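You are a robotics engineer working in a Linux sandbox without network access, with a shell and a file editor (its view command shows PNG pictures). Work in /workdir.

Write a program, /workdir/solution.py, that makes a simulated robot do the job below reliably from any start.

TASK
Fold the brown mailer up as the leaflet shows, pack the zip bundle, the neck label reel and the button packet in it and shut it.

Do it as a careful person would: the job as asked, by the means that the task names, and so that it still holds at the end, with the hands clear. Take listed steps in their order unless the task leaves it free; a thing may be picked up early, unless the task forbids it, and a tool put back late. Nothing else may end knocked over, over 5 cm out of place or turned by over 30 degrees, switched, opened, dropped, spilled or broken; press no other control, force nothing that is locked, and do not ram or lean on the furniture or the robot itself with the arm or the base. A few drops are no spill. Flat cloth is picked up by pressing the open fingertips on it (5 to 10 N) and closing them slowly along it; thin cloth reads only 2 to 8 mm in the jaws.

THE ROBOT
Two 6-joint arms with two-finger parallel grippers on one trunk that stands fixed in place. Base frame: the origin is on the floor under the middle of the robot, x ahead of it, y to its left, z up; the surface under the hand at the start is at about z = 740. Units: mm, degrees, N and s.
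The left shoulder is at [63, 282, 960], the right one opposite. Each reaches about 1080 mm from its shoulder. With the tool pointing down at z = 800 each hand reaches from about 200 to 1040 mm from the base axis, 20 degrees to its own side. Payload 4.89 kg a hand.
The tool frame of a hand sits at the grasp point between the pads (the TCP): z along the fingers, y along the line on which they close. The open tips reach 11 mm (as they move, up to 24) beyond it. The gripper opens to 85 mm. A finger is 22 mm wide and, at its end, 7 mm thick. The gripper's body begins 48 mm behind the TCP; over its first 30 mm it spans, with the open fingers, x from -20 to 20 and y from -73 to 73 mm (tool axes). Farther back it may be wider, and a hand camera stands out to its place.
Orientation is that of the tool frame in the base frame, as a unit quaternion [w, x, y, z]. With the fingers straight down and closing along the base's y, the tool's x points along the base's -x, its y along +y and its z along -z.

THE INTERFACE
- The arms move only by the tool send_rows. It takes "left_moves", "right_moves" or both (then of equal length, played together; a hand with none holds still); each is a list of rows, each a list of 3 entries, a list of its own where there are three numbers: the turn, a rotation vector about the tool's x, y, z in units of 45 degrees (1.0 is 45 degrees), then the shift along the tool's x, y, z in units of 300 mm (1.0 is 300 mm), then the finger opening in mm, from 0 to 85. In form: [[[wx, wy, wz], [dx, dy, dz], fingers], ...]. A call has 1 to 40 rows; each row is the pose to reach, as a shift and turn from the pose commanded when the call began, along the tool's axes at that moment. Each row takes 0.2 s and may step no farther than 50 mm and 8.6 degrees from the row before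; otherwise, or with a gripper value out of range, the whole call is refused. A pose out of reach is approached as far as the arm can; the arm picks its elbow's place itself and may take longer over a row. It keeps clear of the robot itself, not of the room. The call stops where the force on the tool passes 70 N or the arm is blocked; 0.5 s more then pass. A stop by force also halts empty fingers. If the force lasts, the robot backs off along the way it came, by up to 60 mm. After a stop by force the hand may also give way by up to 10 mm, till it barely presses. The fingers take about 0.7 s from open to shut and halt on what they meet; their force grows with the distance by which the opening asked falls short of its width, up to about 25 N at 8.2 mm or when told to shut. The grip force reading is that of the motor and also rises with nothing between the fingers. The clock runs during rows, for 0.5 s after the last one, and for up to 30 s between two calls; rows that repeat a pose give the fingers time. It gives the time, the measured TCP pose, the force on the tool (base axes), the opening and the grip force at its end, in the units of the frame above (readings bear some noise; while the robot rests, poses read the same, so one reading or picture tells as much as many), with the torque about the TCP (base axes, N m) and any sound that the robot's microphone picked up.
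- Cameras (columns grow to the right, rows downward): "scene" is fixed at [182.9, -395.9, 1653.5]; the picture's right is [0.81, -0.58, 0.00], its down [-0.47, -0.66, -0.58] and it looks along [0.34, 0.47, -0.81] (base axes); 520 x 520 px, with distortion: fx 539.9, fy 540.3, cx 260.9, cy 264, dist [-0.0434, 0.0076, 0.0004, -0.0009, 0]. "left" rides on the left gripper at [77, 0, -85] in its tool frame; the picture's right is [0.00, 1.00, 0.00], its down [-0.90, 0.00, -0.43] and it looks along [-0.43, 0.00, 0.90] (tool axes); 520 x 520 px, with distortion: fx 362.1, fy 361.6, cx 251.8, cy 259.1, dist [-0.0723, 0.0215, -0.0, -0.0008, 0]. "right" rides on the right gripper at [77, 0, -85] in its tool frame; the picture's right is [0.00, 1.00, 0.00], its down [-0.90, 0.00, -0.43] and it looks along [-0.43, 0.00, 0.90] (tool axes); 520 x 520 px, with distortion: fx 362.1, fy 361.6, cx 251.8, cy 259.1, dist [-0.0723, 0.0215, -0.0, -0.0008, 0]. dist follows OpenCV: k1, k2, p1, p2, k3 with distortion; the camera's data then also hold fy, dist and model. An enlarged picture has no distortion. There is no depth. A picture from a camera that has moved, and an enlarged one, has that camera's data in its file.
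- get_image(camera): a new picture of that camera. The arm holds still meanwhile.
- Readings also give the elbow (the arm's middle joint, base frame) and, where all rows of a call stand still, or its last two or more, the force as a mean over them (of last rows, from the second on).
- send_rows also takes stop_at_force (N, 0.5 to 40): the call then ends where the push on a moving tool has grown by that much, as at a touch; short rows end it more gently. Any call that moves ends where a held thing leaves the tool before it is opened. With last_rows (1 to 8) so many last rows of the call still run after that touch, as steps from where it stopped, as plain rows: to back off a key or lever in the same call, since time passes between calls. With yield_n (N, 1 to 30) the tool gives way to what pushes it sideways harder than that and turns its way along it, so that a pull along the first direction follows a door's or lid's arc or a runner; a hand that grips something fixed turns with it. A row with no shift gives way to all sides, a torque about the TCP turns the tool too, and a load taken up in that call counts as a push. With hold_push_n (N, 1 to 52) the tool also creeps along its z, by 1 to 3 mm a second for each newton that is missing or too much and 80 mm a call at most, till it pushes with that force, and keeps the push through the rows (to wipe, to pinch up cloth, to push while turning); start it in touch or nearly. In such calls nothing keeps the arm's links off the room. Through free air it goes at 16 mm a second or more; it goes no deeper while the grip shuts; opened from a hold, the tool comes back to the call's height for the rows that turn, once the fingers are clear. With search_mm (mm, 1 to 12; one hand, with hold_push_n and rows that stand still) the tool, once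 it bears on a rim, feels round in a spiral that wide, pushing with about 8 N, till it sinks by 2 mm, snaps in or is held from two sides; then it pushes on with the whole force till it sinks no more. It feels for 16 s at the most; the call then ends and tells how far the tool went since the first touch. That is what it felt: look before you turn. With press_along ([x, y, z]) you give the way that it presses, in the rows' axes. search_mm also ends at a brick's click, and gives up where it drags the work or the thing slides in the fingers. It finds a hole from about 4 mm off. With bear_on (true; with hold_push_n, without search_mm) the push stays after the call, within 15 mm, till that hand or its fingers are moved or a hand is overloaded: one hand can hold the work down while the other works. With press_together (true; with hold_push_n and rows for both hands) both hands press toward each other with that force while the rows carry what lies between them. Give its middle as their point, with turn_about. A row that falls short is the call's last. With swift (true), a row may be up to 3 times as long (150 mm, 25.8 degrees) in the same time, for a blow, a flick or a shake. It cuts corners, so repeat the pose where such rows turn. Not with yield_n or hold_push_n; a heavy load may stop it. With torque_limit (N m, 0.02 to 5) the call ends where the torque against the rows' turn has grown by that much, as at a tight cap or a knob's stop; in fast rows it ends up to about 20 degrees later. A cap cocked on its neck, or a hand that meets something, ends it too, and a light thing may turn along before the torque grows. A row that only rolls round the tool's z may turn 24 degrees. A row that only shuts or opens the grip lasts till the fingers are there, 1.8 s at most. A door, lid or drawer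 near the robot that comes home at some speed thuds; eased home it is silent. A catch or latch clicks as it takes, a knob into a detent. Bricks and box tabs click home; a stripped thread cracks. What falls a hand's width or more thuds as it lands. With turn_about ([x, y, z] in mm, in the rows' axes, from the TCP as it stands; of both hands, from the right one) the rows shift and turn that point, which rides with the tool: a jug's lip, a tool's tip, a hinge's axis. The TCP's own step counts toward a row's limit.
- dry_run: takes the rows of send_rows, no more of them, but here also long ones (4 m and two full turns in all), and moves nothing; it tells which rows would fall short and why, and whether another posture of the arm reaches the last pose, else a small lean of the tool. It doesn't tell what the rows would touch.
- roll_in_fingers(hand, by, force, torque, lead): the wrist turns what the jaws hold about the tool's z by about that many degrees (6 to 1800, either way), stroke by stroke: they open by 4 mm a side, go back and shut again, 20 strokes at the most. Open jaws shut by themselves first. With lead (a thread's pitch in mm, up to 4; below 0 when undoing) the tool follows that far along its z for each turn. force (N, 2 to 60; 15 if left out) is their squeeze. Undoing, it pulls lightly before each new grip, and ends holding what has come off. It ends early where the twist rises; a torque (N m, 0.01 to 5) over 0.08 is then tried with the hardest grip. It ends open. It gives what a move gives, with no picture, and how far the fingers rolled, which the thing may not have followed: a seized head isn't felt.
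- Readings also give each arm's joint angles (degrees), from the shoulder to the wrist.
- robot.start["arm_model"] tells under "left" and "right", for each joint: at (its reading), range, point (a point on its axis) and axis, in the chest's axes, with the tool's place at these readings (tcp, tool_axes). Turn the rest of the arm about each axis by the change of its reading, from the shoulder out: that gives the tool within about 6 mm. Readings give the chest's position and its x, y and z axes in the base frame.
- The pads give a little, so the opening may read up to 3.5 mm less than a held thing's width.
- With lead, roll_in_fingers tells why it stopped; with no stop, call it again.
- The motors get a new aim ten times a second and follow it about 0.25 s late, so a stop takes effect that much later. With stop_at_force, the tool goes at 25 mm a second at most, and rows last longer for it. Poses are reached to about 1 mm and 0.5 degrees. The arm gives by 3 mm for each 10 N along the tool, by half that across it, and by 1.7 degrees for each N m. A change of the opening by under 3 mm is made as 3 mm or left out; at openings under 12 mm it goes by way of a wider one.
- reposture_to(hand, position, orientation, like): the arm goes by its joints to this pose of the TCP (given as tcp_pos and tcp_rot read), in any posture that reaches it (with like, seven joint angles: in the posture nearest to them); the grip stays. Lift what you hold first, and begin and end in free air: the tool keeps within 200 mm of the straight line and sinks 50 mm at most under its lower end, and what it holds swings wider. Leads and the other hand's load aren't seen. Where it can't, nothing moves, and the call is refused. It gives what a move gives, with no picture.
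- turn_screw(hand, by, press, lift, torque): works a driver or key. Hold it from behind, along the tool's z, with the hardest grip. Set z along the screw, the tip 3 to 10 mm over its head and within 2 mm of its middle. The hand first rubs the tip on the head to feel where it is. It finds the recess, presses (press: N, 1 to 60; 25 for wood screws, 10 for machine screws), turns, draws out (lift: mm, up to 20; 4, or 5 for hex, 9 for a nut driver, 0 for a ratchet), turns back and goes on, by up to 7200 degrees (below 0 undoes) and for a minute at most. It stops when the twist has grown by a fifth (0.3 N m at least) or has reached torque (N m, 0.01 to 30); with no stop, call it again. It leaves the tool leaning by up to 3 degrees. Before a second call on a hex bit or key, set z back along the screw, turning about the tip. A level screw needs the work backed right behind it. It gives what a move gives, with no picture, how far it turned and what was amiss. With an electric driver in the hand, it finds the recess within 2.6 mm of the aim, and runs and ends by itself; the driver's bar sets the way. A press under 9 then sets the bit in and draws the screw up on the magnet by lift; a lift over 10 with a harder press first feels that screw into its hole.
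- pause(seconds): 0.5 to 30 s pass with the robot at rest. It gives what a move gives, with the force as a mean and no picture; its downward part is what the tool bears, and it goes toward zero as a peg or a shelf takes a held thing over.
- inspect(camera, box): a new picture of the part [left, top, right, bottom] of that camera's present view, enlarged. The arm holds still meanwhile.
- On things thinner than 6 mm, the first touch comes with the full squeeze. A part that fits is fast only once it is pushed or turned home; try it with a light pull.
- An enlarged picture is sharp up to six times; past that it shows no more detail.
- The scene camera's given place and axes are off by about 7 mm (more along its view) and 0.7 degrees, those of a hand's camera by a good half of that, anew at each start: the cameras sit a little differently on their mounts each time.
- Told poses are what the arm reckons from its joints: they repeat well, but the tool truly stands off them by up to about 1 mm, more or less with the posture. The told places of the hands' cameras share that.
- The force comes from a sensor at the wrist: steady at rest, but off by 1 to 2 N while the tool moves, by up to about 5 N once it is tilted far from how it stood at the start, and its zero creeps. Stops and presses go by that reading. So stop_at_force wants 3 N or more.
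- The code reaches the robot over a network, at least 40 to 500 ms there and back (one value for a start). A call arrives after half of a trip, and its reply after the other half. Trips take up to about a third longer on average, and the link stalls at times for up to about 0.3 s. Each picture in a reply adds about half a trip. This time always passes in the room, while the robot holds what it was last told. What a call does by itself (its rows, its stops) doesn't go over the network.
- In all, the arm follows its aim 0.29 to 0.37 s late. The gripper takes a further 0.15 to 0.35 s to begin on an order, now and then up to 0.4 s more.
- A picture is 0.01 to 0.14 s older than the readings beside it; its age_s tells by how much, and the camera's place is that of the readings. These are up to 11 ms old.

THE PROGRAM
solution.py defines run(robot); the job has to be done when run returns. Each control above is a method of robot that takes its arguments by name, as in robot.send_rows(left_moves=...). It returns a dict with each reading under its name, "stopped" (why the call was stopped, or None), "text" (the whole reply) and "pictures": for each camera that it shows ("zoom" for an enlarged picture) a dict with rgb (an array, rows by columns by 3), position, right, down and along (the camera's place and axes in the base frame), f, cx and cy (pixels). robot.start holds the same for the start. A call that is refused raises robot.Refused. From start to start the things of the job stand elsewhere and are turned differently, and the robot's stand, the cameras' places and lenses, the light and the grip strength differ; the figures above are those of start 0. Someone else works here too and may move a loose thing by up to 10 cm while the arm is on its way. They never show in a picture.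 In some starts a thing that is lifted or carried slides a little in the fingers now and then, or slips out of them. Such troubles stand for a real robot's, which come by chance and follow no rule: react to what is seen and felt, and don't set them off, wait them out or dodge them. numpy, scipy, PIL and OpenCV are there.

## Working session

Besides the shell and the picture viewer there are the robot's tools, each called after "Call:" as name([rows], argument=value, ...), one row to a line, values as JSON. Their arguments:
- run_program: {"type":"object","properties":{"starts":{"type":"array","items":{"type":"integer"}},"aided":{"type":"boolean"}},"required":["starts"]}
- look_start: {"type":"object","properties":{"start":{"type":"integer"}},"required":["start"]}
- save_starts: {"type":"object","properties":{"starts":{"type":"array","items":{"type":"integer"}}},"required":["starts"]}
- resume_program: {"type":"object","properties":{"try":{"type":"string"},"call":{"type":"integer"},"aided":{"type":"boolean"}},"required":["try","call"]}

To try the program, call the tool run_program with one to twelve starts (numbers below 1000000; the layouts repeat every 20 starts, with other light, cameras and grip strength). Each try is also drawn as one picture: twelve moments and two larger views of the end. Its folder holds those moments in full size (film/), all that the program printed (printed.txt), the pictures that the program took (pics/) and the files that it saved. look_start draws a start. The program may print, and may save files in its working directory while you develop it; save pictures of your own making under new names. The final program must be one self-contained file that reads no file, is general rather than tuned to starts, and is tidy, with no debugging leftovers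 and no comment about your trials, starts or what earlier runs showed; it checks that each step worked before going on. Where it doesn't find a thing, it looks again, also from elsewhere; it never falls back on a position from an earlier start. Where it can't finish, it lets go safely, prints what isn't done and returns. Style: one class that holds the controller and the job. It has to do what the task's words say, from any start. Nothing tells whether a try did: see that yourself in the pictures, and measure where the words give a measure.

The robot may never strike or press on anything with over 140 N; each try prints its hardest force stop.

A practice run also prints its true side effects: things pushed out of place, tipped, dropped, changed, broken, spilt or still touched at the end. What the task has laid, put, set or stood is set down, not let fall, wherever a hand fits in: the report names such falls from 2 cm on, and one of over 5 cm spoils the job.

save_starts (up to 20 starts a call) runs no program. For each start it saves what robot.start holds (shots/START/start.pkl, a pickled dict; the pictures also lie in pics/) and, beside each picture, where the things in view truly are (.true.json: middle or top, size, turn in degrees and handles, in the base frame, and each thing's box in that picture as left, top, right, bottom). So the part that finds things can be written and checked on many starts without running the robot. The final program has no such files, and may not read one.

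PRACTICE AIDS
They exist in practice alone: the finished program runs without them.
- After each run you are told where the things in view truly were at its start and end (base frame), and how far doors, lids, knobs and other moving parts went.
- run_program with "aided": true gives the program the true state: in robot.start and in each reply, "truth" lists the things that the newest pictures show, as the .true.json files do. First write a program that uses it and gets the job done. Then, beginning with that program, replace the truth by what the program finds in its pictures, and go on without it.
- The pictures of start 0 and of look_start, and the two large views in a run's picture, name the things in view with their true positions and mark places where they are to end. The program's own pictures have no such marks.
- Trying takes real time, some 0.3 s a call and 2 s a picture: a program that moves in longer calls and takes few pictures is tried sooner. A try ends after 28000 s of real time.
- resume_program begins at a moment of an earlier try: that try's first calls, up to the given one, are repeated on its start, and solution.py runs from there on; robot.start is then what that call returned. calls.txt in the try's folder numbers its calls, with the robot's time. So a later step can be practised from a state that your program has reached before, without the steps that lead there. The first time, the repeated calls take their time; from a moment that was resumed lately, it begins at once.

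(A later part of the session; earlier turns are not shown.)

View /workdir/my/m.png

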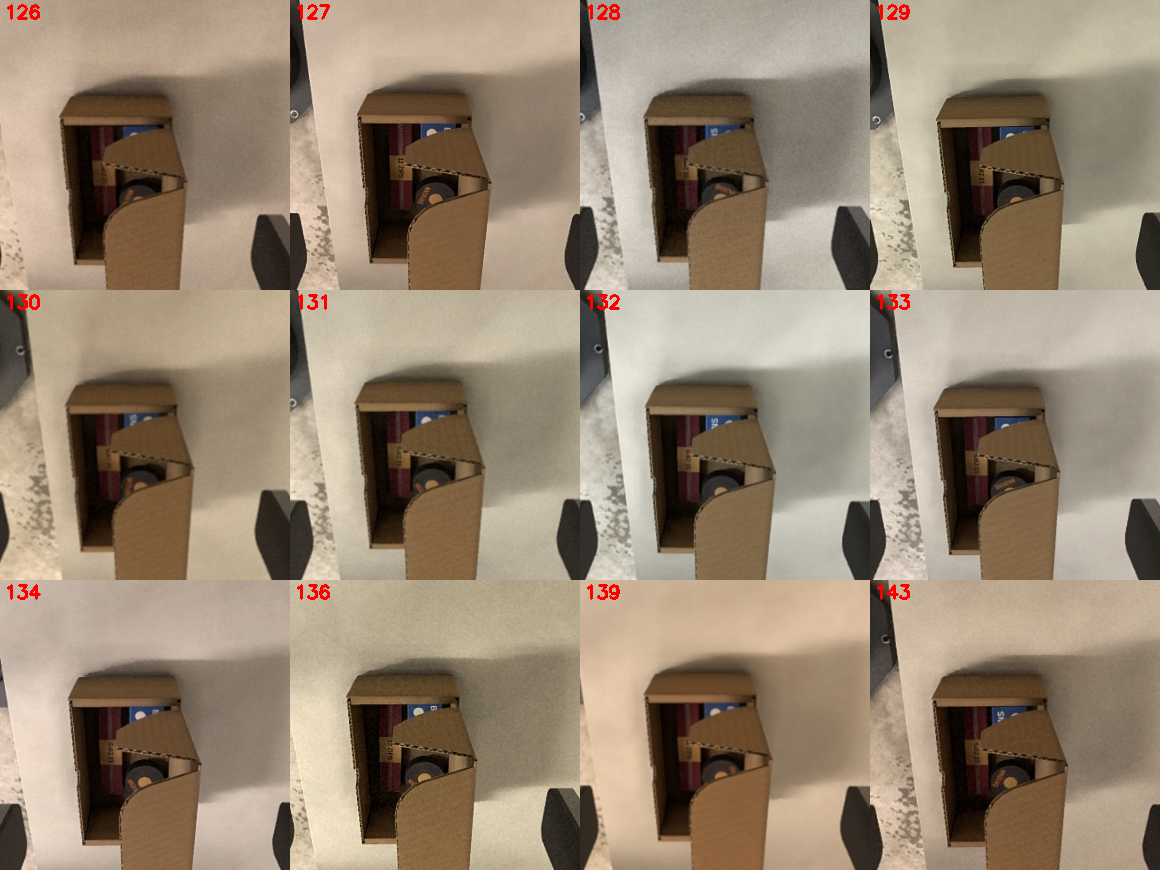

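View /workdir/runs/048_start129/film.png

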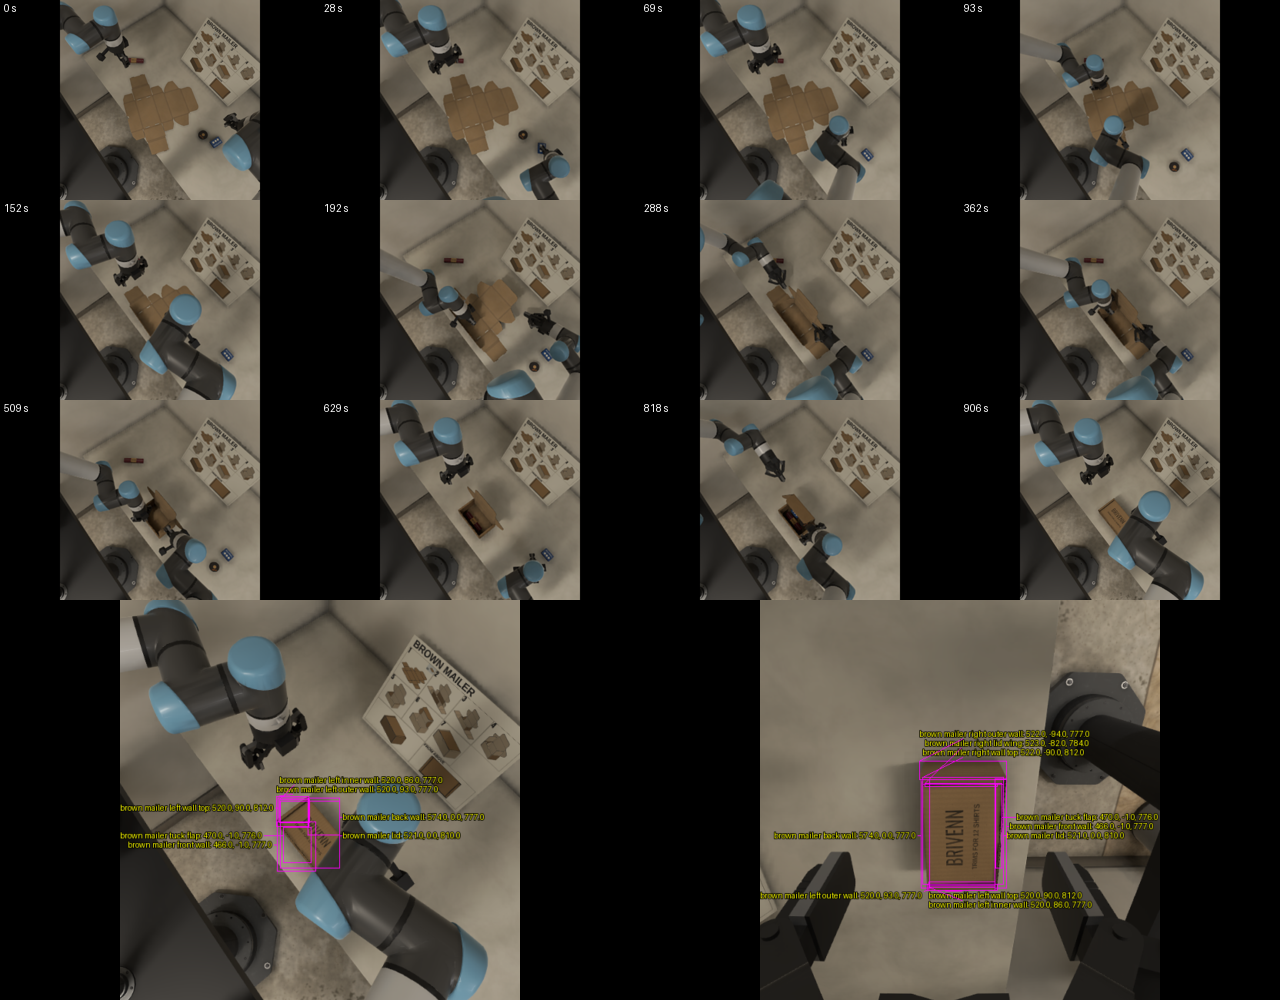

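```bash
cd /workdir; grep -nE "open\(|pickle|truth|import |print\(" solution.py; wc -l solution.py; tail -5 solution.py
```

```text
6:import re
7:from types import SimpleNamespace
9:import cv2
10:import numpy as np
11:from scipy.ndimage import map_coordinates
12:from scipy.spatial.transform import Rotation
1264:                print('Setback:', trouble)
1287:            print('Giving up:', trouble)
1288:        print('Not done: ' + ', '.join(step[0] for step in steps) if steps else 'The mailer is packed and shut.')
1292 solution.py
        print('Not done: ' + ', '.join(step[0] for step in steps) if steps else 'The mailer is packed and shut.')


def run(robot):
    Packer(robot).do_job()
```

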